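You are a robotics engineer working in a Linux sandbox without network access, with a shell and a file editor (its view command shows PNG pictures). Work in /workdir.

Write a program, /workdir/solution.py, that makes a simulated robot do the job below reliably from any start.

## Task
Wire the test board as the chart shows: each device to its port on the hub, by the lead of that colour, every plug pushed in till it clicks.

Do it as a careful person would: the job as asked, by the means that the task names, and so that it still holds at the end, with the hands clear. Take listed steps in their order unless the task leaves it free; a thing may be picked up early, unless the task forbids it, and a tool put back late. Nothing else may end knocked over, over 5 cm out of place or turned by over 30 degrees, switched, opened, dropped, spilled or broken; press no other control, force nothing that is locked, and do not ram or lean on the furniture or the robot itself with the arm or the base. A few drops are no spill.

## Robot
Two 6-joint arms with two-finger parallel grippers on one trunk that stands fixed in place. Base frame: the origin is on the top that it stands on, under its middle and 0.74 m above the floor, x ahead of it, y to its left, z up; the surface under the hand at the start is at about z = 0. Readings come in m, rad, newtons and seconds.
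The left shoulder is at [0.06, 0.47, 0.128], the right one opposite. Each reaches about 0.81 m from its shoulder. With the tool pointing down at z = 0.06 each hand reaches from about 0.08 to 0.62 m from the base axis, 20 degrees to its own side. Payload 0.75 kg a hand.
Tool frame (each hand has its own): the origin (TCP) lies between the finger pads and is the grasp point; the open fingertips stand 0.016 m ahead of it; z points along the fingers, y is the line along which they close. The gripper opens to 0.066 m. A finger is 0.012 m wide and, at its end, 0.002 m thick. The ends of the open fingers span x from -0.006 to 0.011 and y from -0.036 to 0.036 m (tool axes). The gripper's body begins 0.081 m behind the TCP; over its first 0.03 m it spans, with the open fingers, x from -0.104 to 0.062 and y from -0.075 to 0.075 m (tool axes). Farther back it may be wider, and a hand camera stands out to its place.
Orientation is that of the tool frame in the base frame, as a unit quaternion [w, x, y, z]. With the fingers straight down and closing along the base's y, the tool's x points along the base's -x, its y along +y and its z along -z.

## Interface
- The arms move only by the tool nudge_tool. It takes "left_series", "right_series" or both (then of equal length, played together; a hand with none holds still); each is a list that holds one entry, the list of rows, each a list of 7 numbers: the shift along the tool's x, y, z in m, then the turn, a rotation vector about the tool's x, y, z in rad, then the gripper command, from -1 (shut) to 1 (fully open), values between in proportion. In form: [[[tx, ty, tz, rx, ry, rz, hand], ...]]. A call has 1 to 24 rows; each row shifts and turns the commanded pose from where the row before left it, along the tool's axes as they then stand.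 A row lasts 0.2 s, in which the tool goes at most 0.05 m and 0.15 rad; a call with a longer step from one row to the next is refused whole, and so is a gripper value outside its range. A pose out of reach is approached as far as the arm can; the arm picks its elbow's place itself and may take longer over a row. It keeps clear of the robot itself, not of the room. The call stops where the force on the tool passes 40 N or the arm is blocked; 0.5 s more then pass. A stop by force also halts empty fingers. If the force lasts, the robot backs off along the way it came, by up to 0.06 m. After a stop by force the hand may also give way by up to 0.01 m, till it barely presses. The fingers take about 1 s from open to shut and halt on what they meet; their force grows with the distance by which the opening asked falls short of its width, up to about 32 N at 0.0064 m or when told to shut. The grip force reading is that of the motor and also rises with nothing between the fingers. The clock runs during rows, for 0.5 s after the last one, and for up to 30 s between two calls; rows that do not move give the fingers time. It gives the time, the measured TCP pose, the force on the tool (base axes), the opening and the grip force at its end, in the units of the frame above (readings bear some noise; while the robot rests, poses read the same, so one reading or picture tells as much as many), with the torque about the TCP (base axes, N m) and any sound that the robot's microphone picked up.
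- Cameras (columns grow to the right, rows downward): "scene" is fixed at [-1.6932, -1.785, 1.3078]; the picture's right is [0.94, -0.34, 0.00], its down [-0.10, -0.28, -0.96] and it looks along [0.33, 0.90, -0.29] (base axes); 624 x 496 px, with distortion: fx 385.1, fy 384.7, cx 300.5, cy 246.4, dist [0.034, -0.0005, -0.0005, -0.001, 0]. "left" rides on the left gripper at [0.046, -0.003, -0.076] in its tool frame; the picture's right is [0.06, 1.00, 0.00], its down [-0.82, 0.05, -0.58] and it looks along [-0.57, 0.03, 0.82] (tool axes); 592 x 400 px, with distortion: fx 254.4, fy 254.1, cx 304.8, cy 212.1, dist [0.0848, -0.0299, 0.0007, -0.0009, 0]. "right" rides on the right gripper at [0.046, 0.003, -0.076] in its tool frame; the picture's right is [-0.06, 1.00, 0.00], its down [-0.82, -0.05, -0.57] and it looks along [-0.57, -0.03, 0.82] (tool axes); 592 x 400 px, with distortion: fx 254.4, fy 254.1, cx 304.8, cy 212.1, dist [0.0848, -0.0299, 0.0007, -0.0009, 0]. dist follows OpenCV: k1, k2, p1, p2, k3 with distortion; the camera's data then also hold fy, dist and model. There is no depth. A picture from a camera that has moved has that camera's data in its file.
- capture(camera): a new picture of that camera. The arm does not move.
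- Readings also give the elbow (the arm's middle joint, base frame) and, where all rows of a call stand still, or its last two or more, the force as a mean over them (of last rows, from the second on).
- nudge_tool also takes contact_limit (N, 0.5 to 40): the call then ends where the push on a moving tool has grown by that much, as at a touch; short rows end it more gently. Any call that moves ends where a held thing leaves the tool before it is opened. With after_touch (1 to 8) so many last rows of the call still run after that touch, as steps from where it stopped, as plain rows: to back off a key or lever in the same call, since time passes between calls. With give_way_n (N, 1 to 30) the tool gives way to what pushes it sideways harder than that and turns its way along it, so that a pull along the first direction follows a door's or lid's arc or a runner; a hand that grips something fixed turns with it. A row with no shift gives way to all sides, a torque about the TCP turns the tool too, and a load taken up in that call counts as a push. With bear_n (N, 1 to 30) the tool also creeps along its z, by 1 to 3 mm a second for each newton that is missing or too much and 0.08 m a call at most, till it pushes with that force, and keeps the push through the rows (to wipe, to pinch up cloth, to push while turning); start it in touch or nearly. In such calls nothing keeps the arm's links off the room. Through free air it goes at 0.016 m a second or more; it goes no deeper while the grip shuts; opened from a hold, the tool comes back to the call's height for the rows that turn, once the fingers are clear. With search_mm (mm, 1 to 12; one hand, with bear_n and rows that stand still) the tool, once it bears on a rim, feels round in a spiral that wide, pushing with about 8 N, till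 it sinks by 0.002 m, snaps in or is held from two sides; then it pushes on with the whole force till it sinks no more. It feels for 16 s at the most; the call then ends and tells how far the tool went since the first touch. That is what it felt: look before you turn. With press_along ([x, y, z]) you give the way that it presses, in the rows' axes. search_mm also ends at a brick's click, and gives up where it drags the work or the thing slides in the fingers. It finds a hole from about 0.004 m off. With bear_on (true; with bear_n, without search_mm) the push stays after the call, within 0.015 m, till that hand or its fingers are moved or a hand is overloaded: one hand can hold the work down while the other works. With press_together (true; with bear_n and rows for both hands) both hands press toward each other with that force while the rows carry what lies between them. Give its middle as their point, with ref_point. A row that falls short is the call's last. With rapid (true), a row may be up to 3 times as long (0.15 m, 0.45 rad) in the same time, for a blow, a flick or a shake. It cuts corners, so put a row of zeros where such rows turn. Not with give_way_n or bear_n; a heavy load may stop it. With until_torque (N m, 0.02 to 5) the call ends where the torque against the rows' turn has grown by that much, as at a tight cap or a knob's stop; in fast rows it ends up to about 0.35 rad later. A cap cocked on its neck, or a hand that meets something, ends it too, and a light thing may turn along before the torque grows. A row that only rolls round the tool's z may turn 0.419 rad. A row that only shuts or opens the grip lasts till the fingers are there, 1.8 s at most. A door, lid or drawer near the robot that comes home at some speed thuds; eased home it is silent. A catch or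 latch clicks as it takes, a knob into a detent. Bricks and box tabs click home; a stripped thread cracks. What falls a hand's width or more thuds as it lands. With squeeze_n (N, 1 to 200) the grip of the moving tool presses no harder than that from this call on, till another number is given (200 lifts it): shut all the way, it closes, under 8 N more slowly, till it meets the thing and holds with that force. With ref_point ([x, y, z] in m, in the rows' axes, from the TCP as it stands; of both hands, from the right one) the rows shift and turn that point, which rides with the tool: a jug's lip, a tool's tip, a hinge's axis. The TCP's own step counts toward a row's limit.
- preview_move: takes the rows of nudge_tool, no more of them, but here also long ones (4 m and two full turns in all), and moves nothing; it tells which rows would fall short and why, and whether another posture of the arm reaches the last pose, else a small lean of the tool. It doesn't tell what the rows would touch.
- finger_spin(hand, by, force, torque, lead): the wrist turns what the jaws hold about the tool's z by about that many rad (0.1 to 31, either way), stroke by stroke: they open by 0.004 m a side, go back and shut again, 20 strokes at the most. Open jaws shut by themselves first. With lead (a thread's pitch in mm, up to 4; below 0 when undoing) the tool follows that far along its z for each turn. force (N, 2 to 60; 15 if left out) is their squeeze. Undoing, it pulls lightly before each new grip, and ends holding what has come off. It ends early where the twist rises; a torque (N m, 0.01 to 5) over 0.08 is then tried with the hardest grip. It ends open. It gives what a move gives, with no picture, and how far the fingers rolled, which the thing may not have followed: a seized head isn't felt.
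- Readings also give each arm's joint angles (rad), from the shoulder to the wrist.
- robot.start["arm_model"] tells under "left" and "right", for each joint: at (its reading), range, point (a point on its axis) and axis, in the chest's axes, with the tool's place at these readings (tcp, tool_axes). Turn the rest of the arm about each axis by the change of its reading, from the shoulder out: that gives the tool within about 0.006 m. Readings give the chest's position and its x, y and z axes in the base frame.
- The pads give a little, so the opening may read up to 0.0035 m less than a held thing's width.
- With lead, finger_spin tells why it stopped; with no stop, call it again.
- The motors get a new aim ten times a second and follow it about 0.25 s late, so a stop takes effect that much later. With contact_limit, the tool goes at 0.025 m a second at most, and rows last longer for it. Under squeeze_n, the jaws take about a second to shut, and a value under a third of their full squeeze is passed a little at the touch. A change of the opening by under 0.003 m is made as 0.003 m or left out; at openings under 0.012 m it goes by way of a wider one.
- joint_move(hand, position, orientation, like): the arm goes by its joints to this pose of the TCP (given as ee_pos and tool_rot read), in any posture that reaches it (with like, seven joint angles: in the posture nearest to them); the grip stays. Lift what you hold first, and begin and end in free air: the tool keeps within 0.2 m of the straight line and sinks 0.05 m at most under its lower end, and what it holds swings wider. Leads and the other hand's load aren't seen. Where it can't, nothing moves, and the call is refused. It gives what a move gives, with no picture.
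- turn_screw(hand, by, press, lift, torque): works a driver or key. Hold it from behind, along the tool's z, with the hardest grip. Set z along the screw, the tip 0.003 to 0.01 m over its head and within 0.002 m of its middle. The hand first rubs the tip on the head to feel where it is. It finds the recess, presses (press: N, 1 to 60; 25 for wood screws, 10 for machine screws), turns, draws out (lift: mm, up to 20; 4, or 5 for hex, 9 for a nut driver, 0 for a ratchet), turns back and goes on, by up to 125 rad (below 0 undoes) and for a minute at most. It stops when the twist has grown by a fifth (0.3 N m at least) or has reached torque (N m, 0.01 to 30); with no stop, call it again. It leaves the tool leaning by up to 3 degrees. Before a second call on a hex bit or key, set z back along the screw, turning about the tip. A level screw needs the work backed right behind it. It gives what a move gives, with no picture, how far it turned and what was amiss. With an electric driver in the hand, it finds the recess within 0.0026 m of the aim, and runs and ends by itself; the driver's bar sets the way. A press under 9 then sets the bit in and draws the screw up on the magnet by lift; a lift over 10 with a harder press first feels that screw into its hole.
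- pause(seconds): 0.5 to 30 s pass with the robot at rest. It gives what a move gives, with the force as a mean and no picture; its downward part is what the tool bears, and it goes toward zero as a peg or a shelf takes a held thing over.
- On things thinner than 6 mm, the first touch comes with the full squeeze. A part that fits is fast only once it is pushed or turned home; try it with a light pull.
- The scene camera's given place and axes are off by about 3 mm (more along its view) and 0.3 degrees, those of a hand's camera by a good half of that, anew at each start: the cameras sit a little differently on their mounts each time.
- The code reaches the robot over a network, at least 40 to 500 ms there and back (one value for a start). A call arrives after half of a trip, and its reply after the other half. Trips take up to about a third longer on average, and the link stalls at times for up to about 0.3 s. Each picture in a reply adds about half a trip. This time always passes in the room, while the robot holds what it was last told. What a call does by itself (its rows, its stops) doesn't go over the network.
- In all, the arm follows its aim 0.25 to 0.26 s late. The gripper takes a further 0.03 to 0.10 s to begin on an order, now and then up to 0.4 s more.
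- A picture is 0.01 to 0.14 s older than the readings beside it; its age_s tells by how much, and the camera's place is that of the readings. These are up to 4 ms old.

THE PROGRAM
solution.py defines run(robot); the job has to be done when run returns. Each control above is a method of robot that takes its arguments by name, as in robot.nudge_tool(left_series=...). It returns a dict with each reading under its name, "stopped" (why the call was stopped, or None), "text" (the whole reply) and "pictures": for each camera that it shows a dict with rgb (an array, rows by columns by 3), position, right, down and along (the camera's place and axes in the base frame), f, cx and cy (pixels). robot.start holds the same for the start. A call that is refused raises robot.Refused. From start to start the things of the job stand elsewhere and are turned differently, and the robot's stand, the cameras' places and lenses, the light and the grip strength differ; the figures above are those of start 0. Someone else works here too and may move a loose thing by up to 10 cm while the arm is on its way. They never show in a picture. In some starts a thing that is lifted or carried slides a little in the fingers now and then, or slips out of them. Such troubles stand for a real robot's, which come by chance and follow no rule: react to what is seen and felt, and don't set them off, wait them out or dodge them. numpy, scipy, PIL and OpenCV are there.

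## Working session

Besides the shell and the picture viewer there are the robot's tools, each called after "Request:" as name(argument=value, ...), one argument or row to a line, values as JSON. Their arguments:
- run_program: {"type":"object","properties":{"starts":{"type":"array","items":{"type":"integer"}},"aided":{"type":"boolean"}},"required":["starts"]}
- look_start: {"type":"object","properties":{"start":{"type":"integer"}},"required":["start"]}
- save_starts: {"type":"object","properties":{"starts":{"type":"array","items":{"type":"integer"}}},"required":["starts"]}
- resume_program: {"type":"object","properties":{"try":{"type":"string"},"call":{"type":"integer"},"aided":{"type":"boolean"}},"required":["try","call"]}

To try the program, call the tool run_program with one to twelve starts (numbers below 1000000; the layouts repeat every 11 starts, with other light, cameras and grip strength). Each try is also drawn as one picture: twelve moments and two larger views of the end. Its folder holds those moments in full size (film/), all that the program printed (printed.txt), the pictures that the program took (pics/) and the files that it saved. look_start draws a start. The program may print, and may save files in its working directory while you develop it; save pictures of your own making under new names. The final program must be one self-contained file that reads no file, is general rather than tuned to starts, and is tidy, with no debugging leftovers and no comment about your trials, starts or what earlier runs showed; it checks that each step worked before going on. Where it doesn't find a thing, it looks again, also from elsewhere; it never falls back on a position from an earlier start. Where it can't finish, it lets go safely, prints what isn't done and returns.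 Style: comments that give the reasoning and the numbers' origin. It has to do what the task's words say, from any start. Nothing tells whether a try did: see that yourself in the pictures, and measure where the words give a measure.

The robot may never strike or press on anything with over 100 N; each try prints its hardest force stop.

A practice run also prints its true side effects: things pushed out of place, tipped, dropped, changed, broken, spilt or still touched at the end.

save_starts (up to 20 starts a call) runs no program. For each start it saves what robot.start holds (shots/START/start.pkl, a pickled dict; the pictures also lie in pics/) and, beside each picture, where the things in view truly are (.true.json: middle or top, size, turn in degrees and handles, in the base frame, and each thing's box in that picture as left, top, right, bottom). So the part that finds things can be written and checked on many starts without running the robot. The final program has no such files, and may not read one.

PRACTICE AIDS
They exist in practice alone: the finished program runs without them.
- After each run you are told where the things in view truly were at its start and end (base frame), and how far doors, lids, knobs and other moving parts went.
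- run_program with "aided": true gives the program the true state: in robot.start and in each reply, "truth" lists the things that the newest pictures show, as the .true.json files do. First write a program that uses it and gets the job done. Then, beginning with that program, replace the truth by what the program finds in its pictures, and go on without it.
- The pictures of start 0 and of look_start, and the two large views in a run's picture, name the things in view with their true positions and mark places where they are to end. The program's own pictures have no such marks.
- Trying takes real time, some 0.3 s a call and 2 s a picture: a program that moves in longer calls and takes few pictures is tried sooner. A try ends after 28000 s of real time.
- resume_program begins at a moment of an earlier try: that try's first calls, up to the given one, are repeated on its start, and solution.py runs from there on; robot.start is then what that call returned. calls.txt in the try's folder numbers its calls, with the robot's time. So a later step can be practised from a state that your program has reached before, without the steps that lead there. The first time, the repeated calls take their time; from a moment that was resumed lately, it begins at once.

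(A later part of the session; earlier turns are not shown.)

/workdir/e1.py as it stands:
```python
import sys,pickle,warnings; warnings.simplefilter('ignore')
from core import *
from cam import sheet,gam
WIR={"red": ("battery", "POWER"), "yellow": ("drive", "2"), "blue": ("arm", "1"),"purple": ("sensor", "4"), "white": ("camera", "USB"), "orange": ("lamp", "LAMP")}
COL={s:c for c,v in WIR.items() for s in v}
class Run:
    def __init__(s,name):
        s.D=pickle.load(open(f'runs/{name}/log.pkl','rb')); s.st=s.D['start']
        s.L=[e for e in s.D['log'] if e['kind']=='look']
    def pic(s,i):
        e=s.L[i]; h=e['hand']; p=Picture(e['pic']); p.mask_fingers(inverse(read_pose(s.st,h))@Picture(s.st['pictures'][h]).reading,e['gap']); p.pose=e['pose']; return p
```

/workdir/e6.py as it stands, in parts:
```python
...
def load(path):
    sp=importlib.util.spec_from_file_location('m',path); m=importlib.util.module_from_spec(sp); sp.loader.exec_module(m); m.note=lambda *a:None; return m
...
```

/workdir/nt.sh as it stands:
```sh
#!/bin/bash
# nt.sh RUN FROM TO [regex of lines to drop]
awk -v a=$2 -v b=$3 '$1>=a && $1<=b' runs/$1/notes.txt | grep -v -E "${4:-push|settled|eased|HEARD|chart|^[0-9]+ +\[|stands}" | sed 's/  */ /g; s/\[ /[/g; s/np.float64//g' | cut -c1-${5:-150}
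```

```bash
cd /workdir && python - <<'E'
import pickle,numpy as np,re,glob,collections
# which remarks occur in all runs of 023/024
C=collections.Counter()
for f in sorted(glob.glob('runs/02[34]_*/log.pkl')):
    D=pickle.load(open(f,'rb'))
    for i,e in enumerate(D['log']):
        if e['kind']=='move':
            r=e['reply']
            for l in r['text'].split('\n'):
                if not re.match(r'(left_|right_|time|chest)',l):
                    k=re.sub(r'-?[\d.]+','#',l)[:110]
                    C[k]+=1
                    if 'leant' in l or 'met' in l: print(f[5:16],i,l,r[e['hand']+'_ee_pos'])
for k,v in C.most_common(): print(v,k)
E
```

```text
024_start36 127 the right forearm leant on something, up to 6 N [0.1867, 0.0216, 0.0276]
024_start36 128 the right forearm leant on something, up to 4 N [0.1867, 0.0218, 0.0279]
3044 right joints allow a turn about the tool's z of: [#, #]
2918 left joints allow a turn about the tool's z of: [#, #]
1381 head pan, tilt: [#, #]
256 heard: snap
251 stops so far: #, the hardest at # N
106 stops so far: #
9 right hand out of reach, approached as far as the arm can: row # (row #: the arm would meet the robot's body; 
3 stopped in row # (left hand): the arm was blocked; the commanded pose is now the measured one
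3 stopped in row # (right hand): the arm was blocked; the commanded pose is now the measured one
2 stopped in row # (right hand): the force on the tool passed its limit at # N (the readings are from after the 
2 the right forearm leant on something, up to # N
1 heard: pop
```

```bash
cd /workdir && cat hs.py | head -40; cat vw.py; ./nt.sh 024_start36 19 24 "HEARD|chart|stands" 170 | head -70
```

```text
# held prior vs truth at the 'front' looks
from e1 import *
import job,core,re
rows=[]
for name in sys.argv[1:]:
    R=Run(name); txt=open(f'runs/{name}/notes.txt').read().split('\n'); col={}
    for l in txt:
        if '=====' in l and 'again' not in l: c,s=l.split()[2:4]
        if '   held' in l: col.setdefault(int(l.split()[0])-1,(c,s))
    O=[]
    for e in R.L:
        for so in e.get('seated',()):
            T=[np.array(t['centre'])-apply(seat(so),[MM if SOCKETS[so][1]=='block' else -MM,0,0]) for t in e['truth'] or [] if t['name']==COL.get(so,'')+' plug' and t['centre'][2]>0.035]
            if len(T)==2: O.append(T[int((T[0][1]>T[1][1])!=(SOCKETS[so][0]>np.mean([SOCKETS[k][0] for k in WIR[COL[so]]])))])
    if not O: continue
    org=np.median(O,0)*[1,1,0]
    for i,(c,s) in col.items():
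        e=R.L[i]
        if not e['truth']: continue
        P=e['tool']@e['held']; off=1*MM if SOCKETS[s][1]=='block' else -1*MM
        pc=apply(P,[off,0,0]); 
        T=[t for t in e['truth'] if t['name']==c+' plug']
        if not T: continue
        t=min(T,key=lambda t:np.linalg.norm(np.array(t['centre'])-org-pc))
        rows.append(dict(run=name,i=i,c=c,s=s,true=np.array(t['centre'])-org,d=np.array(t['centre'])-org-pc,ext=t['foot_top_z'][1]-t['foot_top_z'][0],mid=np.mean(t['foot_top_z'])))
pickle.dump(rows,open('/tmp/hs.pkl','wb'))
d=np.array([r['d'] for r in rows])/MM; print(len(d),'mean',d.mean(0),'sd',d.std(0))
for r in rows:
    if np.abs((r['d']/MM-np.median(d,0))[[0,2]]).max()>1.3 or r['ext']>0.0155: print(r['run'],r['i']+1,r['c'],r['s'],r['d']/MM,round(r['ext']/MM))
import pickle,sys
from cam import *
def load(run): return pickle.load(open(f'runs/{run}/log.pkl','rb'))
def looks(D): return [e for e in D['log'] if e['kind']=='look']
if __name__=='__main__':
    D=load(sys.argv[1]); L=looks(D)
    idx=eval(sys.argv[2]); ims=[]
    crop=eval(sys.argv[3]) if len(sys.argv)>3 else (0,0,592,400,1,2)
    x0,y0,x1,y1,z,cols=crop
    for i in idx:
        im=gam(L[i]['pic']['rgb'])[y0:y1,x0:x1][::-1,::-1]
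        im=cv2.resize(im,None,fx=z,fy=z,interpolation=cv2.INTER_CUBIC)
        cv2.putText(im,f"{i+1} {L[i]['tag']}",(4,14),0,.5,(255,255,255),1)
        ims.append(im)
    sheet(ims,cols,'v/a.png')
19 seen yellow [-76.8 230.3 6.6 0.3 12.9] 0.98 [-63.3 169.9 6.6 -0.1 12.8] 1.00
19 seen blue [-67.4 62.3 6.2 1.7 -30.6] 0.99
19 seen purple [-90.1 -80.2 6.5 -0.4 -22. ] 0.97 [-67.9 -22.2 6.4 -0.9 -22.2] 1.00
19 ===== blue 1 [-67.4 62.3 6.2 1.7 -0.6 -30.6] 09:03:15
20 again [-0.2 -0. -0.3 0.7 0.6 -1.4] 1.0
20 plan right [12. -1. 0. 28. 0.] clutter 0.0 plain 0.0 bend 1.36
20 settled 2 [1. -1.1 -3.6 -0.3 -0.1 -0. ] [3.6 9.2 -1.8]
20 settled 0 [1.2 -0.2 -0.1 -0.1 -0.1 -0. ] [0.6 0.8 3. ]
20 grip 0.0138 [2.2 -0.3 12.6 0. -167. 0.4]
20 back 0 [0.0, 0.0, 0.0, 0.0, 0.0]
21 look front ['1'] [-0.1 0.4 -0.1 0. -0. -0. ]
21 held [-0.5 -0.4 0.6 0.5 -0.1 0.6] 0.93 [-0.8 -0.5 1.4 0.2 -2.9 0.6] 0.93 
21 settled 1 [-0.3 -0.1 -0.4 0.1 0.1 0.1] [0.1 2.4 -0.7]
21 push 7 [-11.3 -0.9 0.5 -0.2 0. 0.1] [-3.9 -7.9 0.3] 17
21 push 12 [-7.8 0.1 -1.8 -0.1 -0.1 0.2] [-9.3 -7.5 -1.5] 17
21 push 17 [-4.8 0.7 -1.3 0.2 -0.1 0.5] [-12.7 0.5 0.1] 17
21 pushed [-3.7 0.7 -1.2 0.2 -0.1 0.8] [-19.3 -1.4 0.6]
21 eased [-3.3 -0.5 -1.4 0.2 -0.1 0.8] [0.4 2.4 1.5]
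21 push 21 [-3.3 -0.5 -1.4 0.2 -0.1 0.8] [0.4 2.4 1.5] 17
21 STOPPED stopped in row 6 (right hand): the arm was blocked; the commanded pose is now the measured one [-18.3 84.6 51.8]
21 eased [-2.9 -0.7 -1.4 0. -0.1 1.1] [0.5 -2.6 -0.9]
21 push 26 [-2.9 -0.7 -1.4 0. -0.1 1.1] [0.5 -2.6 -0.9] 17
21 STOPPED stopped in row 11 (right hand): the arm was blocked; the commanded pose is now the measured one [-18.2 84.6 51.8]
21 eased [-2.8 -0.7 -1.4 0. -0.1 1.2] [-0.2 -2.7 -1.8]
21 push 26 [-2.8 -0.7 -1.4 0. -0.1 1.2] [-0.2 -2.7 -1.8] 17
21 STOPPED stopped in row 11 (right hand): the arm was blocked; the commanded pose is now the measured one [-14. 84.9 52.3]
21 eased [1.3 -0.3 -0.9 0.5 -0.3 1. ] [-0.6 -3.7 -0.4]
22 seen yellow [-77. 230.4 6.5 -0.5 12.1] 0.97 [-63.4 170. 6.8 -0.1 11.6] 0.87
22 ===== yellow drive [-77. 230.4 6.5 -0.5 -0.5 12.1] 09:04:30
23 again [0. 0.2 -0. -0.2 0.9 0.5] 1.0
23 plan left [20. -1. 0. 28. 0.] clutter 0.0 plain 0.0 bend 2.02
23 settled 0 [1.8 1.6 -1. 0.2 0.2 -0.1] [0.2 -1.6 2.8]
23 settled 2 [0.4 0.8 -0.4 0.4 -0.1 0. ] [-0.5 2. -3.1]
23 grip 0.0138 [0.9 0.4 13.5 0.1 -159.2 -0. ]
23 back 0 [0.0, 0.0, 0.0, 0.0, 0.0]
24 look front ['drive'] [-0.1 0.2 -0.2 0. -0. -0. ]
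24 held [-0.1 -0.3 0. -0.1 0.1 0. ] 1.0 [-0.1 -0.3 0. -0.1 0.1 0. ] 1.0 
24 settled 0 [-1.1 0.1 -0.4 -0.1 -0.1 0.2] [-3.2 5.3 -0.1]
24 push 7 [-10.8 -0.2 -0.5 -0. 0.2 -0.1] [-4.5 5.7 -0.6] 30
24 push 12 [-8.9 0.1 -0.4 0.1 0.2 -0.1] [-8.8 4.1 -5.7] 30
24 push 17 [-5. 0. -0.3 -0.4 0.1 0.1] [-10.3 -1.6 -6.8] 30
24 pushed [1. -0.2 -0.7 -0.7 -0. -0. ] [-19.6 5.4 -4.5]
24 eased [0.7 0.7 -0.1 -0.6 0.1 -0.1] [-4.2 5.1 0.6]
```

```bash
cd /workdir && python hs.py 024_start36; python vw.py 024_start36 "[20,23,27,28]"
```

```text
4 mean [-0.0245 -0.0976  0.0654] sd [0.3972 0.2373 0.25  ]
024_start36 18 blue arm [-0.0167  0.3092  0.2175] 17
024_start36 21 blue 1 [-0.4537 -0.2679  0.3865] 18
```

View /workdir/v/a.png

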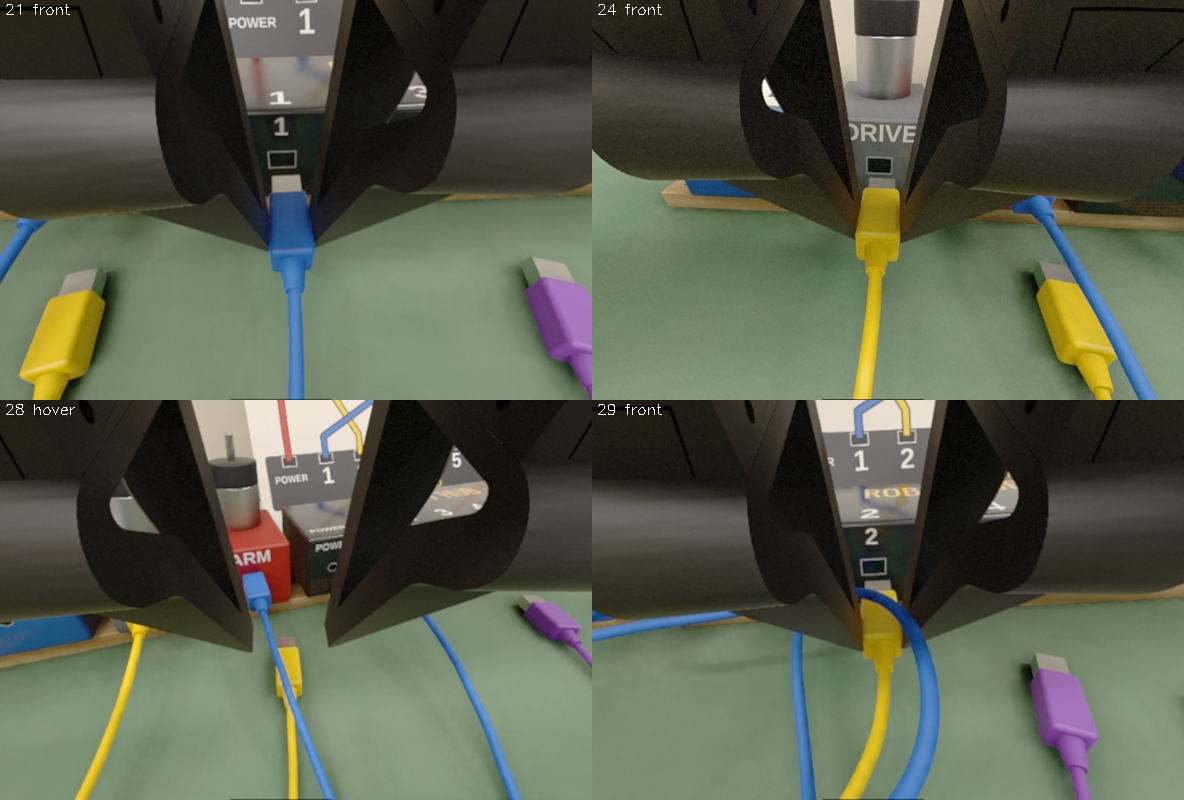

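```bash
cd /workdir && for r in runs/02[34]_*; do echo -n "$(basename $r) L$(( ${r##*start} % 11 )): "; awk '/=====/{c=$3" "$4} / plan /{for(i=1;i<=NF;i++) if($i=="plain" && $(i+1)>0.02) printf "%s[%s %s/%s] ", $1, c, $(i-1), $(i+1)} /FAILED/{printf "F "} /SLID/{printf "SLID "} /put down/{printf "PD "}' $r/notes.txt | cut -c1-200; echo; done | grep -v '^$'
```

```text
023_start10 L10: 25[yellow 2 0.0/0.07] 26[yellow 2 0.0/0.05] PD 
023_start11 L0: 54[orange LAMP 0.0/0.16] PD 57[orange LAMP 0.03/0.19] 
023_start12 L1: 25[white camera 0.01/0.13] 35[purple sensor 0.0/0.1] PD 61[red battery 0.0/0.04] 
023_start13 L2: 48[white USB 0.0/0.17] PD 
023_start14 L3: 26[yellow 2 0.1/0.2] SLID PD 48[purple sensor 0.01/0.09] PD 61[orange LAMP 0.02/0.12] 
023_start16 L5: 27[red POWER 0.01/0.08] 30[blue arm 0.01/0.18] 45[white USB 0.0/0.13] 
023_start23 L1: 35[purple sensor 0.0/0.09] PD 
023_start25 L3: 26[yellow 2 0.1/0.2] 45[purple sensor 0.01/0.07] SLID PD PD 61[orange LAMP 0.09/0.14] PD 
023_start26 L4: 19[blue arm 0.04/0.17] 22[blue 1 0.0/0.12] 49[yellow 2 0.04/0.13] F 
023_start4 L4: 19[blue arm 0.07/0.2] 22[blue 1 0.0/0.1] 49[yellow 2 0.04/0.1] F 
024_start15 L4: 19[blue arm 0.05/0.19] 22[blue 1 0.0/0.14] 49[yellow 2 0.03/0.1] F 
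024_start17 L6: 26[yellow 2 0.13/0.26] 
024_start18 L7: 30[blue arm 0.01/0.19] 
024_start19 L8: 29[blue arm 0.0/0.11] 35[white camera 0.18/0.18] 48[purple sensor 0.13/0.17] 
024_start20 L9: 23[yellow drive 0.0/0.09] 46[white USB 0.09/0.19] PD 49[white USB 0.06/0.15] 
024_start21 L10: 26[yellow 2 0.0/0.05] 27[yellow 2 0.0/0.04] PD 
024_start22 L0: 54[orange LAMP 0.01/0.13] PD 
024_start24 L2: PD 52[white USB 0.0/0.28] PD 
024_start27 L5: 27[red POWER 0.01/0.1] 30[blue arm 0.01/0.19] 45[white USB 0.01/0.13] 
024_start34 L1: 25[white camera 0.01/0.1] F 27[white camera 0.0/0.14] 37[purple sensor 0.0/0.1] SLID PD 41[purple sensor 0.01/0.03] PD 67[red battery 0.0/0.04] 
024_start36 L3: 26[yellow 2 0.1/0.19] F 28[yellow 2 0.11/0.19] SLID PD F F F F F F F F F 
024_start41 L8: 29[blue arm 0.0/0.1] 35[white camera 0.14/0.14] 44[purple sensor 0.0/0.19] PD 50[orange lamp 0.0/0.11] 
```

```bash
cd /workdir && sed -n 1,330p core.py
```

```text
import copy
import itertools

import numpy as np
import cv2
from scipy.spatial.transform import Rotation
from scipy.ndimage import gaussian_filter1d
from scipy.optimize import linear_sum_assignment

import pickle, time  # DBG
np.set_printoptions(precision=1, suppress=True, linewidth=190)  # DBG
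LOG = []  # DBG
def show(v): return np.r_[v[:3] / MM, v[3:6] / DEG].round(1)  # DBG
def where(T): return show(difference(T, np.eye(4)))  # DBG
def note(*a): print(len([e for e in LOG if e["kind"] == "look"]), *a)  # DBG
MM = 0.001
DEG = np.pi / 180

SOCKET_Z = 40 * MM
# name: (y, shape, grey level of the face around it relative to the socket's rim)
SOCKETS = {
    "battery": (330 * MM, "round", 0.45), "drive": (252 * MM, "block", 0.6), "arm": (182 * MM, "block", 0.45),
    "POWER": (119 * MM, "round", 0.12), "1": (85 * MM, "block", 0.12), "2": (51 * MM, "block", 0.12),
    "3": (17 * MM, "block", 0.12), "4": (-17 * MM, "block", 0.12), "5": (-51 * MM, "block", 0.12),
    "USB": (-85 * MM, "flat", 0.12), "LAMP": (-119 * MM, "round", 0.12),
    "sensor": (-182 * MM, "block", 0.45), "camera": (-252 * MM, "flat", 1.3), "lamp": (-324 * MM, "round", 0.9),
}
MOUTH = {"block": (13.0 * MM, 8.9 * MM), "flat": (13.0 * MM, 5.4 * MM), "round": (6.1 * MM, 6.1 * MM)}
RIM = 0.9 * MM
PLANK_EDGE = np.array([4.5, 0.5]) * MM
# y from, y to, colour
BOXES = [(0.296, 0.364, (25, 65, 125)), (0.224, 0.280, (90, 88, 85)), (0.154, 0.210, (150, 25, 15)),
         (-0.140, 0.140, (35, 32, 27)), (-0.210, -0.154, (20, 100, 90)), (-0.280, -0.224, (180, 168, 150)),
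         (-0.354, -0.294, (185, 140, 10))]
FINGER_OUTLINE = np.array([(9, 0, 16), (-2, 0, 16), (-10, 0, -50), (-10, 0, -66), (10, 80, -66), (21, 80, -40), (21, 21, -40)]) * MM
PLANK_RGB = (100, 75, 35)
TABLE_RGB = np.array([75.0, 100.0, 62.0])


def pose(position=(0, 0, 0), rotation=None):
    T = np.eye(4)
    T[:3, 3] = position
    if rotation is not None:
        T[:3, :3] = rotation
    return T


def rotvec(v):
    return cv2.Rodrigues(np.asarray(v, float))[0]


def step_pose(v):
    return pose(v[:3], rotvec(v[3:6]))


def inverse(T):
    return pose(-T[:3, :3].T @ T[:3, 3], T[:3, :3].T)


def apply(T, points):
    return np.asarray(points, float) @ T[:3, :3].T + T[:3, 3]


def difference(A, B):
    """Shift and turn that lead from pose B to pose A, in the axes that both are given in."""
    return np.r_[A[:3, 3] - B[:3, 3], Rotation.from_matrix(A[:3, :3] @ B[:3, :3].T).as_rotvec()]


def nearest_rotation(M):
    u, _, vt = np.linalg.svd(np.asarray(M, float))
    return u @ vt


def hand_down(position, lean=0.0, yaw=0.0):
    return pose(position, rotvec([0, 0, yaw]) @ rotvec([0, -lean, 0]) @ np.diag([-1.0, 1.0, -1.0]))


def jacobian(f, x, eps=1e-5):
    f0 = f(x)
    return f0, np.array([(f(x + eps * e) - f0) / eps for e in np.eye(len(x))]).T


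class Picture:
    def __init__(self, data):
        self.rgb = np.asarray(data["rgb"]).astype(np.float32)
        self.grey = self.rgb.mean(axis=2)
        self.focal = np.array([data["f"], data.get("fy", data["f"])], float)
        self.centre = np.array([data["cx"], data["cy"]], float)
        self.dist = np.array(data.get("dist", np.zeros(5)), float)
        self.reading = pose(data["position"], nearest_rotation(np.array([data["right"], data["down"], data["along"]]).T))
        self.pose = self.reading
        self.clear = np.ones(self.grey.shape, np.float32)
        self.masks = {}

    def project(self, points, camera=None):
        camera = self.pose if camera is None else camera
        return self.pixels((np.asarray(points, float) - camera[:3, 3]) @ camera[:3, :3])

    def pixels(self, c):
        depth = np.maximum(c[..., 2], 1e-4)
        x, y = c[..., 0] / depth, c[..., 1] / depth
        r2 = np.minimum(x * x + y * y, 2.5)
        k1, k2, p1, p2, k3 = self.dist.tolist()
        k = 1 + r2 * (k1 + r2 * (k2 + r2 * k3))
        xy = np.clip(x * y, -2, 2)
        u = x * k + 2 * p1 * xy + p2 * (r2 + 2 * np.minimum(x * x, r2))
        v = y * k + 2 * p2 * xy + p1 * (r2 + 2 * np.minimum(y * y, r2))
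        return np.clip(np.stack([u, v], -1) * self.focal + self.centre, -5000, 5000)

    @staticmethod
    def sample(image, pixels):
        uv = pixels.astype(np.float32)
        return cv2.remap(image, uv[..., 0], uv[..., 1], cv2.INTER_LINEAR)

    def mask_fingers(self, mount, gap):
        for side in (-1, 1):
            corners = (FINGER_OUTLINE + [0, gap / 2, 0]) * [1, side, 1]
            outline = np.concatenate([np.linspace(a, b, 8) for a, b in zip(corners, np.roll(corners, -1, axis=0))])
            cv2.fillPoly(self.clear, [np.round(self.project(outline, mount)).astype(np.int32)], 0.0)
        self.clear[:2] = 0

    def cover(self, image, corners):
        seen_from = apply(inverse(self.pose), corners)
        if seen_from[:, 2].min() > 0.02:
            cv2.fillConvexPoly(image, cv2.convexHull(np.round(self.pixels(seen_from)).astype(np.int32)), 0.0)
        return image

    def without(self, plugs):
        rest = copy.copy(self)
        rest.clear = self.clear.copy()
        for plug in plugs:
            self.cover(rest.clear, apply(plug, box_corners(-26 * MM, 15 * MM, 17 * MM, 16 * MM)))
        return rest

    def without_leads(self, own):
        """This picture with the leads of the other colours counted as hiding what lies under them."""
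        rest, small = copy.copy(self), np.ones((3, 3), np.uint8)
        for colour in set(COLOURS) - set(SHADES.get(own, [own])):
            mask = cv2.morphologyEx((self.mask(colour) * self.clear).astype(np.uint8), cv2.MORPH_OPEN, small)
            _, labels, stats, _ = cv2.connectedComponentsWithStats(mask)
            long = np.hypot(stats[:, cv2.CC_STAT_WIDTH], stats[:, cv2.CC_STAT_HEIGHT]) > 60
            rest.clear = rest.clear * (1 - cv2.dilate(mask * long[labels], small))
        return rest

    def mask(self, colour):
        if not self.masks:
            self.masks.update(colour_masks(self))
        return self.masks[colour]


def face_grid(y, z):
    return np.stack(np.broadcast_arrays(0.0, y[None, :], z[:, None]), -1)


def peak_offset(before, at, after):
    curve = before - 2 * at + after
    return 0.5 * (before - after) / curve if curve < 0 else 0.0


def evolve(score, trials, jitter, random):
    """Searches for the row with the highest score by breeding from the best ones. Gives that row and its score."""
    for k in range(14):
        scores = score(trials)
        best = trials[np.argsort(-scores)[:max(20, int(400 * 0.75 ** k))]]
        a, b, c = (best[random.integers(len(best), size=2500)] for _ in range(3))
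        trials = np.r_[best, a + random.normal(0, jitter, a.shape) * 0.82 ** k + (b - c) * random.choice([0, 0.5], (2500, 1))]
    return trials[0], scores.max()


def likeness(off):
    """How well colours agree, from the difference of their logarithms. Brightness counts less than hue."""
    light = off.mean(-1)
    return np.exp(-(((off - light[..., None]) ** 2).sum(-1) / 0.3 ** 2 + light ** 2 / 0.6 ** 2) / 2) - 0.3


def guess_board(picture):
    points, colours = [], []
    for y0, y1, rgb in BOXES:
        for y in np.linspace(y0 + 0.007, y1 - 0.007, int((y1 - y0) / 0.03) + 2):
            points += [(0, y, 0.022), (0, y, 0.046), (0.006, y, 0.065), (0.004, y, 0.006), (-0.01, y, 0)]
            colours += [rgb, rgb, rgb, PLANK_RGB, TABLE_RGB]
    points, wanted = np.array(points, np.float32), np.log(np.array(colours, np.float32) + 15)
    image = np.log(balanced(picture) + 15)
    eye, axes = picture.reading[:3, 3], picture.reading[:3, :3]

    def poses(v):
        boards = Rotation.from_rotvec(v[:, 2:3] * [0, 0, 1]).as_matrix()
        turns = boards.transpose(0, 2, 1) @ Rotation.from_rotvec(v[:, 3:6]).as_matrix() @ axes
        return np.einsum("nji,nj->ni", boards, eye - v[:, [0, 1, 6]]), turns

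    def score(v):
        places, turns = poses(v)
        uv = picture.pixels((points - places[:, None].astype(np.float32)) @ turns.astype(np.float32))
        fit = (likeness(picture.sample(image, uv) - wanted) * picture.sample(picture.clear, uv)).sum(1)
        return fit - 0.5 * ((v[:, 3:] / errors) ** 2).sum(1)

    errors = np.r_[[3 * DEG] * 3, 6 * MM]
    random = np.random.default_rng(0)
    v = np.c_[random.uniform([0.15, -0.25, -20 * DEG], [0.7, 0.25, 20 * DEG], (30000, 3)),
              random.normal(0, errors, (30000, 4))]
    v, _ = evolve(score, v, np.r_[10 * MM, 10 * MM, 1.5 * DEG, errors / 3], random)
    places, turns = poses(v[None])
    return pose([v[0], v[1], 0], rotvec([0, 0, v[2]])), pose(places[0], turns[0])


def balanced(picture):
    r, g, b = np.moveaxis(picture.rgb, -1, 0)
    table = (g > 1.1 * r) & (g > 1.25 * b) & (g < 2.2 * r) & (g > 30) & (picture.clear > 0)
    if table.sum() < 500:
        return picture.rgb
    return (picture.rgb * TABLE_RGB / np.median(picture.rgb[table], axis=0)).astype(np.float32)


def socket_pattern(shape, level, cell, blur):
    half = np.array(MOUTH[shape]) / 2
    ny, nz = np.ceil((half + RIM + 2 * MM) / cell).astype(int)
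    y, z = np.abs(np.arange(-ny, ny + 1) * cell)[None], np.abs(np.arange(-nz, nz + 1) * cell)[:, None]
    outside = np.hypot(y, z) - half[0] if shape == "round" else np.maximum(y - half[0], z - half[1])
    ramp = lambda d: np.clip(d / cell + 0.5, 0, 1)
    pattern = 0.06 + 0.94 * ramp(outside) + (level - 1) * ramp(outside - RIM)
    return cv2.GaussianBlur(pattern.astype(np.float32), (0, 0), blur[0] / cell, sigmaY=blur[1] / cell)


def find_sockets(picture, reach, skip=()):
    found = []
    cell = 0.3 * MM
    for name, (y, shape, level) in SOCKETS.items():
        centre = np.array([0, y, SOCKET_Z])
        uv = picture.project([centre, centre + [0, MM, 0], centre + [0, 0, MM]])
        scale = np.linalg.norm(uv[1:] - uv[0], axis=1) / MM
        if name in skip or scale.min() < 0.4 / MM or picture.sample(picture.clear, uv[None, :1])[0, 0] < 1:
            continue
        pattern = socket_pattern(shape, level, cell, 0.8 / scale)
        n = (reach / cell * np.array([np.clip(scale[0] / scale[1], 1, 3), 1])).astype(int) + 1
        nz, ny = np.array(pattern.shape) // 2 + n
        pixels = picture.project(face_grid(y + np.arange(-ny, ny + 1) * cell, SOCKET_Z + np.arange(-nz, nz + 1) * cell))
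        patch = picture.sample(picture.grey, pixels)
        sharp = lambda a: a - 0.8 * cv2.GaussianBlur(a, (0, 0), 2 * MM / cell, borderType=cv2.BORDER_REPLICATE)
        match = cv2.matchTemplate(sharp(patch), sharp(pattern), cv2.TM_CCOEFF_NORMED)
        i, j = np.unravel_index(np.argmax(match), match.shape)
        if not (0 < i < 2 * n[0] and 0 < j < 2 * n[1]) or match[i, j] < 0.65:
            continue
        dz = (i - n[0] + peak_offset(*match[i - 1:i + 2, j])) * cell
        dy = (j - n[1] + peak_offset(*match[i, j - 1:j + 2])) * cell
        found.append((name, centre, picture.project(centre + [0, dy, dz]), match[i, j]))
    return found


def find_plank_edge(picture, reach):
    found = []
    cell = 0.25 * MM
    offsets = np.arange(-reach - 3 * MM, reach + 3 * MM, cell)
    for y in np.arange(-0.36, 0.361, 0.024):
        point = np.array([PLANK_EDGE[0], y, PLANK_EDGE[1]])
        across = np.cross(point - picture.pose[:3, 3], [0, 1, 0])
        across /= np.linalg.norm(across)
        pixels = picture.project(point + face_grid(np.linspace(-8 * MM, 8 * MM, 12), np.zeros(1)) + offsets[:, None, None] * across)
        if picture.sample(picture.clear, pixels).min() < 1:
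            continue
        rgb = np.median(picture.sample(picture.rgb, pixels), axis=1)
        scale = np.linalg.norm(pixels[-1, 0] - pixels[0, 0]) / len(offsets)
        slope = gaussian_filter1d(rgb[:, 0] - rgb[:, 1], 1.0 / scale, order=1)
        k = int(np.argmax(slope))
        n = int(3 * MM / cell)
        if not n <= k < len(slope) - n:
            continue
        table, wood = rgb[k - n], rgb[k + n]
        if not (table[1] > 1.05 * table[0] and 1.05 * wood[1] < wood[0] < 1.6 * wood[1] and wood[1] > 1.2 * wood[2]):
            continue
        seen = point + across * (offsets[k] + cell * peak_offset(*slope[k - 1:k + 2]))
        a, b = picture.project([seen, seen + [0, MM, 0]])
        along = (b - a) / np.linalg.norm(b - a)
        found.append((point, a, np.array([-along[1], along[0]])))
    return found


BODY = np.array([28, 15, 14]) * MM
ROUNDING = 1.8 * MM
BOOT_LENGTH, BOOT_RADIUS = 10 * MM, 4.5 * MM
HUES = {"red": (-20, 15), "orange": (15, 38), "yellow": (38, 64), "blue": (195, 245), "purple": (250, 320)}
COLOURS = [*HUES, "white"]
SHADES = {"red": ["red", "orange"], "orange": ["red", "orange", "yellow"], "yellow": ["orange", "yellow"]}


def colour_masks(picture):
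    rgb = cv2.GaussianBlur(picture.rgb, (0, 0), 0.6)
    hue, saturation, value = np.moveaxis(cv2.cvtColor(rgb, cv2.COLOR_RGB2HSV), -1, 0)
    table = (hue > 70) & (hue < 140) & (saturation > 0.14) & (value > 40) & (picture.clear > 0)
    green = picture.table = np.median(rgb[table], axis=0) if table.sum() > 500 else np.array([111.0, 136.0, 97.0])
    redder = rgb[..., 0] / (rgb[..., 1] + 1) > 1.13 * green[0] / green[1]
    glare = value > 245
    hue = hue - glare * np.interp(saturation, [0.4, 0.6], [10, 0])
    masks = {"white": redder & (saturation < np.where(glare, 0.26, 0.33)) & (value > 0.6 * green[1]) & (rgb[..., 0] < 1.22 * rgb[..., 1])}
    for colour, (low, high) in HUES.items():
        strong = saturation > np.where(glare, 0.26, 0.3 if low > 180 else 0.45)
        masks[colour] = ((hue - low) % 360 < high - low) & strong & (value > 0.2 * green[1])
    return {colour: mask.astype(np.float32) for colour, mask in masks.items()}


def body_outline(eye):
    """Points on the plug's outline as seen from `eye`, and the outward direction at each (plug frame)."""
    core = BODY / 2 - ROUNDING
    points, normals, corners = [], [], {}
    for axis, sj, sk in itertools.product(range(3), (-1, 1), (-1, 1)):
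        j, k = (axis + 1) % 3, (axis + 2) % 3
        middle, normal = np.zeros(3), np.zeros(3)
        middle[j], middle[k] = sj * core[j], sk * core[k]
        view = eye - middle
        normal[j], normal[k] = view[k], -view[j]
        normal *= np.sign(normal[j] * sj + normal[k] * sk) / np.linalg.norm(normal)
        if min(normal[j] * sj, normal[k] * sk) >= 0:
            edge = middle + np.outer(np.linspace(-1, 1, (14, 12, 7)[axis]), np.eye(3)[axis] * core)
            points += list(edge)
            normals += [normal] * len(edge)
            for end in (edge[0], edge[-1]):
                corners.setdefault(tuple(end), []).append(normal)
    for corner, sides in corners.items():
        for share in (0.33, 0.67):
            points.append(corner)
            normals.append(share * sides[0] + (1 - share) * sides[-1])
    normals = np.array(normals) / np.linalg.norm(normals, axis=1, keepdims=True)
    points = np.array(points) + ROUNDING * normals
    rays = (points - eye) / np.linalg.norm(points - eye, axis=1, keepdims=True)
    keep = np.ones(len(points), bool)
    for back in np.linspace(2 * MM, 2 * BOOT_LENGTH, 12):
        radius = np.interp(back, [0, BOOT_LENGTH], [BOOT_RADIUS, 3 * MM]) + 0.6 * MM
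        keep &= np.linalg.norm(np.cross(rays, [-BODY[0] / 2 - back, 0, 0] - eye), axis=1) > radius
    return points[keep], normals[keep]
```

```bash
cd /workdir && sed -n 330,690p core.py
```

```text
def outline_edges(picture, colour, plug, camera, reach, darker):
    points, normals = body_outline(apply(inverse(plug), camera[:3, 3]))
    if colour == "white" and reach > 3:
        points, normals = points[normals[:, 0] < 0.1], normals[normals[:, 0] < 0.1]
    uv = picture.project(apply(plug, points), camera)
    out = picture.project(apply(plug, points + MM * normals), camera) - uv
    out /= np.linalg.norm(out, axis=1, keepdims=True)
    offsets = np.arange(-reach - 3, reach + 3.01, 0.25)
    lines = uv[:, None] + offsets[None, :, None] * out[:, None]
    inside = picture.sample(picture.mask(colour), lines)
    clear = picture.sample(picture.clear, lines)
    rgb = np.mean([picture.sample(picture.rgb, lines + s * out[:, None, ::-1] * [1, -1]) for s in (-1, 0, 1)], axis=0)
    window = np.lib.stride_tricks.sliding_window_view
    own, light = window(inside, 6, axis=1).mean(-1), window(rgb.max(-1), 6, axis=1).mean(-1)
    darker = np.where((colour == "white") & (normals[:, :1] > 0.1), 0.88, darker)
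    leaves = (own[:, 1:-18] > 0.7) & ((own[:, 18:-1] < 0.5) | (light[:, 18:-1] < darker * light[:, 1:-18]))
    seen = window(clear, 25, axis=1).min(-1) > 0.99
    strength = np.linalg.norm(gaussian_filter1d(rgb, 3, axis=1, order=1), axis=2)
    peak = (strength[:, 12:-12] >= strength[:, 11:-13]) & (strength[:, 12:-12] > strength[:, 13:-11])
    worth = strength[:, 12:-12] * (peak & seen & leaves) / (1 + (offsets[12:-12] / reach) ** 2)
    found = []
    for i, k in enumerate(np.argmax(worth, axis=1)):
        if worth[i, k] > 0:
            offset = offsets[k + 12] + 0.25 * peak_offset(*strength[i, k + 11:k + 14])
            found.append((points[i], uv[i] + out[i] * offset, out[i]))
    return found, max(clear[:, np.abs(offsets) <= 3].min(1).sum(), len(found), 0.7 * len(points))


def fit_plug(picture, colour, expected, spread, camera, reaches=(6, 3, 2), darker=0.45):
    v = np.zeros(6)
    information = np.diag(1 / np.asarray(spread) ** 2)
    share = 0.0
    for reach in reaches:
        found, total = outline_edges(picture, colour, expected @ step_pose(v), camera, reach, darker)
        if len(found) < 8:
            return expected @ step_pose(v), 0.0
        points, seen, normals = (np.array(column) for column in zip(*found))
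        misses = lambda w: ((picture.project(apply(expected @ step_pose(w), points), camera) - seen) * normals).sum(1) / 0.6
        for tolerance in (2 * reach, reach, 1.5):
            r, J = jacobian(misses, v)
            weight = 1 / (1 + (r / tolerance) ** 2)
            v = v - np.linalg.solve(information + J.T @ (J * weight[:, None]), J.T @ (weight * r) + information @ v)
        share = np.sum(np.abs(misses(v)) < 2) / total
    return expected @ step_pose(v), share


LYING = np.r_[2 * MM, 3 * MM, 0.5 * MM, 1 * DEG, 1 * DEG, 8 * DEG]
PROPPED = np.r_[5 * MM, 5 * MM, 3 * MM, 15 * DEG, 10 * DEG, 15 * DEG]
HELD = np.r_[0.5 * MM, MM, 0.4 * MM, DEG, 0.6 * DEG, DEG]
SLID = np.r_[5 * MM, MM, 2 * MM, DEG, 10 * DEG, DEG]
HALF_TURN = pose(rotation=np.diag([-1.0, -1.0, 1.0]))


def box_corners(x0, x1, width, height):
    return np.array([(x, y * width / 2, z * height / 2) for x in (x0, x1) for y in (-1, 1) for z in (-1, 1)])


PLUG_PARTS = [box_corners(-14 * MM, 14 * MM, 14 * MM, 13 * MM), box_corners(-24 * MM, -14 * MM, 6.5 * MM, 6.5 * MM),
              box_corners(-34 * MM, -24 * MM, 3.5 * MM, 3.5 * MM)]
FLAT_NOSE = box_corners(14 * MM, 21 * MM, 11 * MM, 4 * MM)


def heading(plug):
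    return np.arctan2(plug[1, 0], plug[0, 0])


def boot_evidence(picture, mask, plug):
    pixels = picture.project(apply(plug, [[(x * MM, 0, MM) for x in range(-26, -17)]]))
    return np.mean((picture.sample(mask, pixels) - 0.5) * picture.sample(picture.clear, pixels))


def rough_pose(plan, known, middle, eye, shapes):
    """The lying pose near `middle` whose shadow on the plan (1 mm a cell, centred there) covers the colour best."""
    trials, half = [], len(plan) // 2 - 14
    for parts, yaw in itertools.product(shapes, np.arange(0, 360, 10) * DEG):
        drawn = np.zeros((2 * half + 1, 2 * half + 1), np.float32)
        for part in parts:
            p = apply(pose(middle, rotvec([0, 0, yaw])), part)
            p = eye + (p - eye) * ((middle[2] - eye[2]) / (p[:, 2:] - eye[2]))
            corners = (((p - middle)[:, 1::-1] / MM + half) * 4).astype(np.int32)
            cv2.fillConvexPoly(drawn, cv2.convexHull(corners), 1.0, shift=2)
        both, own = (cv2.matchTemplate(image, drawn, cv2.TM_CCORR) for image in (plan * known, known))
        _, best, _, (j, i) = cv2.minMaxLoc(both / (own + (plan * known).sum() - both + 1))
        trials.append((best, pose(middle + np.array([i - 14, j - 14, 0]) * MM, rotvec([0, 0, yaw]))))
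    return max(trials, key=lambda trial: trial[0])[1]


def find_plugs(whole, colour):
    mask, picture, white = whole.mask(colour), whole.without_leads(colour), colour == "white"
    eye, level = picture.pose[:3, 3], BODY[2] / 2
    xs = np.arange(eye[0] - 0.3, min(eye[0] + 0.4, -5 * MM), MM)
    ys = np.arange(eye[1] - 0.35, eye[1] + 0.35, MM)
    if len(xs) < 20:
        return []
    pixels = picture.project(np.stack(np.broadcast_arrays(xs[:, None], ys[None], level), -1))
    plan, known = picture.sample(mask * whole.clear, pixels), picture.sample(picture.clear, pixels)
    disc = lambda size: cv2.getStructuringElement(cv2.MORPH_ELLIPSE, (size, size))
    solid = cv2.morphologyEx((plan > 0.5).astype(np.uint8), cv2.MORPH_OPEN, disc(7))
    solid = cv2.morphologyEx(cv2.morphologyEx(solid, cv2.MORPH_CLOSE, disc(9)), cv2.MORPH_OPEN, disc(9))
    _, _, stats, middles = cv2.connectedComponentsWithStats(solid)
    plugs = []
    for area, (j, i) in zip(stats[1:, cv2.CC_STAT_AREA], np.round(middles[1:]).astype(int)):
        if not 150 < area < 2500:
            continue
        windows = (np.pad(a, 50)[i:i + 101, j:j + 101] for a in (plan, known))
        rough = rough_pose(*windows, np.array([xs[i], ys[j], level]), eye, [PLUG_PARTS] + [PLUG_PARTS + [FLAT_NOSE]] * white)
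        plug, share = fit_plug(picture, colour, rough, LYING, picture.pose)
        if share < 0.8:
            propped, better = fit_plug(picture, colour, rough @ pose([0, 0, 2 * MM]), PROPPED, picture.pose)
            if better > share + 0.15 and apply(propped, PLUG_PARTS[0])[:, 2].min() > -1.5 * MM:
                plug, share = propped, better
        lead = boot_evidence(picture, mask, plug) - boot_evidence(picture, mask, plug @ HALF_TURN)
        top = picture.project(apply(plug, columns(range(-12, 13, 4), (-6, 0, 6), [7])))
        bright = np.median(picture.sample(picture.rgb, top).max(-1)) > (0.9 if white else 0.6) * whole.table[1]
        if share > (0.65 if area < 800 else 0.55) and abs(lead) > 0.15 and picture.sample(whole.clear, top).mean() > 0.8 and bright:
            plugs.append((plug if lead > 0 else plug @ HALF_TURN, share))
    return plugs


DEVICES = ["battery", "drive", "arm", "sensor", "camera", "lamp"]
PORTS = ["POWER", "1", "2", "3", "4", "5", "USB", "LAMP"]
DEVICE_INKS = [(0.3, 0.42, 0.7), (0.52, 0.51, 0.53), (0.8, 0.28, 0.26), (0.28, 0.6, 0.6), (1, 1, 1), (1, 0.82, 0.28)]
DEVICE_U, PORT_U = (2.5 - np.arange(6)) * 67.4, (3.5 - np.arange(8)) * 49.0
LINE_HUES = {"red": 3, "orange": 25, "yellow": 50, "blue": 220, "purple": 272}


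def read_chart(picture):
    """The wiring as {colour: (device, port)}, or None if this picture doesn't show it beyond doubt."""
    marks = [(u + du, v, ink) for u, ink in zip(DEVICE_U, DEVICE_INKS) for du in (-25, 0, 25) for v in (-12, 12)]
    marks += [(u + du, v, (1, 1, 1)) for u in DEVICE_U for du, v in ((-20, -22), (20, -22), (-34, 0), (34, 0), (0, 22))]
    for u in np.r_[PORT_U - 20, PORT_U + 20]:
        marks += [(u, -116, (1, 1, 1)), (u, -126, (0.28, 0.27, 0.28))]
    places, inks = np.array([m[:2] for m in marks], float), np.log(np.array([m[2] for m in marks], np.float32) + 0.1)
    usual, spread = np.array([0.255, 0, 0.199, 0, 27 * DEG]), np.array([0.02, 0.1, 0.01, 4 * DEG, 3 * DEG])

    def pixels(v, places):
        x, y, z, yaw, lean = v.T[:, :, None].astype(np.float32)
        left, up = places.T.astype(np.float32) * MM
        back = up * np.sin(lean)
        points = [x + back * np.cos(yaw) - left * np.sin(yaw), y + back * np.sin(yaw) + left * np.cos(yaw), z + up * np.cos(lean)]
        return picture.project(np.stack(points, -1))

    grid = lambda us, vs: np.array(list(itertools.product(us, vs)), float)
    middle = picture.sample(picture.rgb, pixels(usual[None], grid(range(-80, 81, 4), range(-110, -20, 4))))[0]
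    rgb = picture.rgb / np.median(middle[middle.sum(1) >= np.median(middle.sum(1))], axis=0)
    image = np.log(rgb + 0.1)

    def score(v):
        uv = pixels(v, places)
        fit = (likeness(picture.sample(image, uv) - inks) * picture.sample(picture.clear, uv)).sum(1)
        return fit - 0.5 * (((v - usual) / spread) ** 2).sum(1)

    random = np.random.default_rng(0)
    chart, best = evolve(score, random.normal(usual, spread, (20000, 5)), spread / 5, random)
    note("chart", np.r_[chart[:3] / MM, chart[3:] / DEG], round(best / len(marks), 2))  # DBG
    if best < 0.3 * len(marks):
        return None
    ends = []
    for names, us, vs in ((DEVICES, DEVICE_U, (-51, -53, -55)), (PORTS, PORT_U, (-106, -110, -114))):
        misfits = []
        for u in us:
            uv = pixels(chart[None], grid(u + np.arange(-16, 17), vs)).reshape(-1, len(vs), 2)
            if picture.sample(picture.clear, uv).min() < 1:
                return None
            across = picture.sample(rgb, uv).mean(1)
            across /= np.maximum(across[:3].mean(0), across[-3:].mean(0))
            hues, saturations, _ = cv2.cvtColor(across[None, 8:-8], cv2.COLOR_RGB2HSV)[0].T
            hue, saturation = hues[np.argmax(saturations)], saturations.max()
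            coloured, outlined = np.clip(saturation / 0.25 - 0.5, 0, 1), np.clip((1 - across[6:-6].mean(1).min()) / 0.08, 0, 1)
            misfits.append([min(abs((hue - h + 180) % 360 - 180) / 40, 1) + 1 - coloured for h in LINE_HUES.values()] + [coloured + 1 - outlined])
        colours, chosen = linear_sum_assignment(np.transpose(misfits))
        note("   ", [names[k] for k in chosen], np.transpose(misfits)[colours, chosen] * 10, np.array(misfits)[:, -1] * 10)  # DBG
        if np.transpose(misfits)[colours, chosen].max() > 0.6:
            return None
        ends.append([names[k] for k in chosen])
    wiring = dict(zip([*LINE_HUES, "white"], zip(*ends)))
    return wiring if all(SOCKETS[device][1] == SOCKETS[port][1] for device, port in wiring.values()) else None


def seat(socket, out=0.0):
    return pose([-BODY[0] / 2 - out, SOCKETS[socket][0], SOCKET_Z])


def absent(picture, colour, plug):
    """Whether the picture shows this plug's place, and no plug of that colour there."""
    top = picture.project(apply(plug, columns(np.arange(-12, 3, 2), np.arange(-4, 5, 2), [7])))
    return picture.sample(picture.clear, top).min() > 0.99 and picture.sample(picture.mask(colour), top).mean() < 0.3


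def stands_out(picture, colour, socket):
    """How far a plug stands out of its socket: None if the picture can't tell, infinite if no plug is there."""
    spread = np.r_[3 * MM, MM, 0.5 * MM, DEG, DEG, 3 * DEG]
    fits = [fit_plug(picture, colour, seat(socket, out * MM), spread, picture.pose, darker=0.6) for out in (0, 4, 8)]
    plug, share = max(fits, key=lambda fit: fit[1])
    note("   stands", socket, [(round((seat(socket)[0, 3] - p[0, 3]) / MM, 1), round(s, 2)) for p, s in fits])  # DBG
    if share > 0.6:
        return seat(socket)[0, 3] - plug[0, 3]
    return np.inf if absent(picture, colour, seat(socket)) else None


class Clutter:
    """Tells where leads run near a plug. A point in space can hold one only if every picture shows a lead there."""

    def __init__(self, colour, plug, pictures):
        self.views = []
        for picture in pictures:
            masks = {c: cv2.morphologyEx(picture.mask(c), cv2.MORPH_OPEN, np.ones((3, 3), np.uint8)) for c in COLOURS}
            for own in SHADES.get(colour, [colour]):
                picture.cover(masks[own], apply(plug, box_corners(-16 * MM, 16 * MM, 20 * MM, 17 * MM)))
                picture.cover(masks[own], apply(plug, box_corners(-70 * MM, 0, 13 * MM, 15 * MM)))
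            picture.cover(masks["white"], apply(plug, box_corners(13 * MM, 28 * MM, 15 * MM, 10 * MM)))
            self.views.append((picture, np.max(list(masks.values()), axis=0)))

    def share(self, columns):
        """The share of these columns of points that a lead passes through."""
        taken, seen = np.ones(columns.shape[:2], np.float32), np.zeros(columns.shape[:2], bool)
        for picture, leads in self.views:
            eye, pixels = picture.pose[:3, 3], picture.project(columns)
            behind = eye[0] + (columns[..., 0] - eye[0]) * eye[2] / np.maximum(eye[2] - columns[..., 2], MM)
            known = (picture.sample(picture.clear, pixels) > 0.99) & (behind < 2 * MM)
            taken, seen = np.where(known, np.minimum(taken, picture.sample(leads, pixels)), taken), seen | known
        return float((taken * seen > 0.5).any(axis=1).mean())


def columns(xs, ys, zs):
    return np.stack(np.meshgrid(xs, ys, zs, indexing="ij"), -1).reshape(-1, len(zs), 3) * MM


class Kinematics:
    JOINTS = [0, 1, 3, 4, 5, 6]

    def __init__(self, model, chest):
        self.home = np.array(model["at"], float)[self.JOINTS]
        self.range = np.array(model["range"], float)[self.JOINTS]
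        self.points = apply(chest, np.array(model["point"], float)[self.JOINTS])
        axes = np.array(model["axis"], float)[self.JOINTS] @ chest[:3, :3].T
        self.axes = axes / np.linalg.norm(axes, axis=1, keepdims=True)
        self.tool = chest @ pose(model["tcp"], nearest_rotation(np.array(model["tool_axes"]).T))

    def forward(self, q, with_jacobian=False):
        T, axes, points = np.eye(4), [], []
        for axis, point, angle in zip(self.axes, self.points, q - self.home):
            axes.append(T[:3, :3] @ axis)
            points.append(apply(T, point))
            R = rotvec(axis * angle)
            T = T @ pose(point - R @ point, R)
        T = T @ self.tool
        if not with_jacobian:
            return T
        return T, np.vstack([np.cross(axes, T[:3, 3] - np.array(points)).T, np.array(axes).T])

    def solve(self, target, q):
        q = np.array(q, float)
        for _ in range(60):
            T, J = self.forward(q, True)
            error = difference(target, T)
            if np.abs(error).max() < 1e-7:
                break
            change = np.linalg.solve(J.T @ J + 1e-6 * np.eye(6), J.T @ error)
            q += change * min(1.0, 0.3 / np.abs(change).max())
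        return q


class Calibration:
    LOCAL = np.r_[[0.35 * MM] * 3, [0.1 * DEG] * 3]
    SURPRISE = np.r_[np.zeros(6), [1 * DEG] * 6, np.zeros(12)]

    def __init__(self, kinematics, mount):
        self.kinematics, self.mount = kinematics, mount
        self.reset(np.eye(4))

    def reset(self, board):
        self.state = np.zeros(24)
        self.state[:6] = difference(inverse(board), np.eye(4))
        spread = np.r_[20 * MM, 20 * MM, 2 * MM, 0.2 * DEG, 0.2 * DEG, 4 * DEG,
                       np.array([1, 1, 1.5, 3.5, 3.5, 3.5]) * DEG, [1.5 * MM] * 3, [0.25 * DEG] * 3, self.LOCAL]
        self.covariance = np.diag(spread ** 2)
        self.q = None

    def tool(self, q, state=None):
        s = self.state if state is None else state
        return step_pose(s[:6]) @ self.kinematics.forward(q + s[6:12]) @ step_pose(s[18:])

    def camera_on_tool(self, state=None):
        return self.mount @ step_pose((self.state if state is None else state)[12:18])

    def camera(self, q, state=None):
        return self.tool(q, state) @ self.camera_on_tool(state)

    def joints_for(self, target, q):
        s = self.state
        return self.kinematics.solve(inverse(step_pose(s[:6])) @ target @ inverse(step_pose(s[18:])), q + s[6:12]) - s[6:12]

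    def moved_to(self, q):
        if self.q is not None:
            keep = 0.9 * np.exp(-np.linalg.norm(q - self.q) / 0.4)
            fade = np.r_[np.ones(18), [keep] * 6]
            self.state = self.state * fade
            self.covariance = self.covariance * np.outer(fade, fade)
            self.covariance[18:, 18:] += np.diag(self.LOCAL ** 2) * (1 - keep ** 2)
        self.q = q

    def update(self, picture, q, skip=(), guess=None):
        self.moved_to(q)
        guesses = [None] if guess is None else [pose([0, y * MM, 0]) @ guess for y in (0, -20, 20)]
        fits = [self.fit(picture, q, skip, guess, self.covariance) for guess in guesses]
        state, covariance, sockets, edges = max(fits, key=lambda fit: sum(fit[2].values()))
        if not sockets and edges < 3:
            wider = self.fit(picture, q, skip, guess, self.covariance + np.diag(self.SURPRISE ** 2))
            note("   wider", wider[2:])  # DBG
            if len(wider[2]) + wider[3] / 4 >= 2 or max(wider[2].values(), default=0) > 0.85:
                state, covariance, sockets, edges = wider
        self.state, self.covariance = state, covariance
        picture.pose = self.camera(q)
        self.edges = edges  # DBG
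        return list(sockets)

    def fit(self, picture, q, skip, guess, covariance):
        prior, information = self.state, np.linalg.inv(covariance)
        state, used, edges = prior, {}, 0
        for _ in range(0 if guess is None else 3):
            r, J = jacobian(lambda s: difference(self.camera(q, s), guess) / MM, state)
            state = state - np.linalg.solve(information + J.T @ J, J.T @ r + information @ (state - prior))
        for _ in range(4):
            picture.pose = self.camera(q, state)
            ahead = np.array([0, np.clip(picture.pose[1, 3], -0.33, 0.33), SOCKET_Z])
            on_camera = apply(inverse(picture.pose), ahead)
            _, J = jacobian(lambda s: apply(self.camera(q, s), on_camera), state)
            reach = np.clip(4 * np.sqrt(np.trace(J @ covariance @ J.T)), 3 * MM, 15 * MM)
            sockets, edge = find_sockets(picture, reach, skip), find_plank_edge(picture, reach)
            if len(sockets) + len(edge) == 0:
                break
            points = np.array([s[1] for s in sockets for _ in (0, 1)] + [e[0] for e in edge])
            seen = np.array([s[2] for s in sockets for _ in (0, 1)] + [e[1] for e in edge])
            normals = np.array([n for _ in sockets for n in ((1, 0), (0, 1))] + [e[2] for e in edge], float)
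            noise = np.r_[[0.2 + 2 * max(0, 0.9 - s[3]) for s in sockets for _ in (0, 1)], [0.7] * len(edge)]
            misses = lambda s: ((picture.project(points, self.camera(q, s)) - seen) * normals).sum(1) / noise
            for tolerance in (30, 10, 5, 3, 2, 2):
                r, J = jacobian(misses, state)
                size = np.abs(r)
                size[:2 * len(sockets)] = np.repeat(np.hypot(*r[:2 * len(sockets)].reshape(-1, 2).T), 2)
                weight = 1 / (1 + (size / tolerance) ** 2) ** 2
                covariance = np.linalg.inv(information + J.T @ (J * weight[:, None]))
                state = state - covariance @ (J.T @ (weight * r) + information @ (state - prior))
            used = {s[0]: s[3] for s, w in zip(sockets, weight[::2]) if w > 0.15}
            edges = int(np.sum(weight[2 * len(sockets):] > 0.15))
            if reach < 5 * MM:
                break
        return state, covariance, used, edges


def read_pose(reply, hand):
    w, x, y, z = reply[hand + "_tool_rot"]
    return pose(reply[hand + "_ee_pos"], Rotation.from_quat([x, y, z, w]).as_matrix())
```

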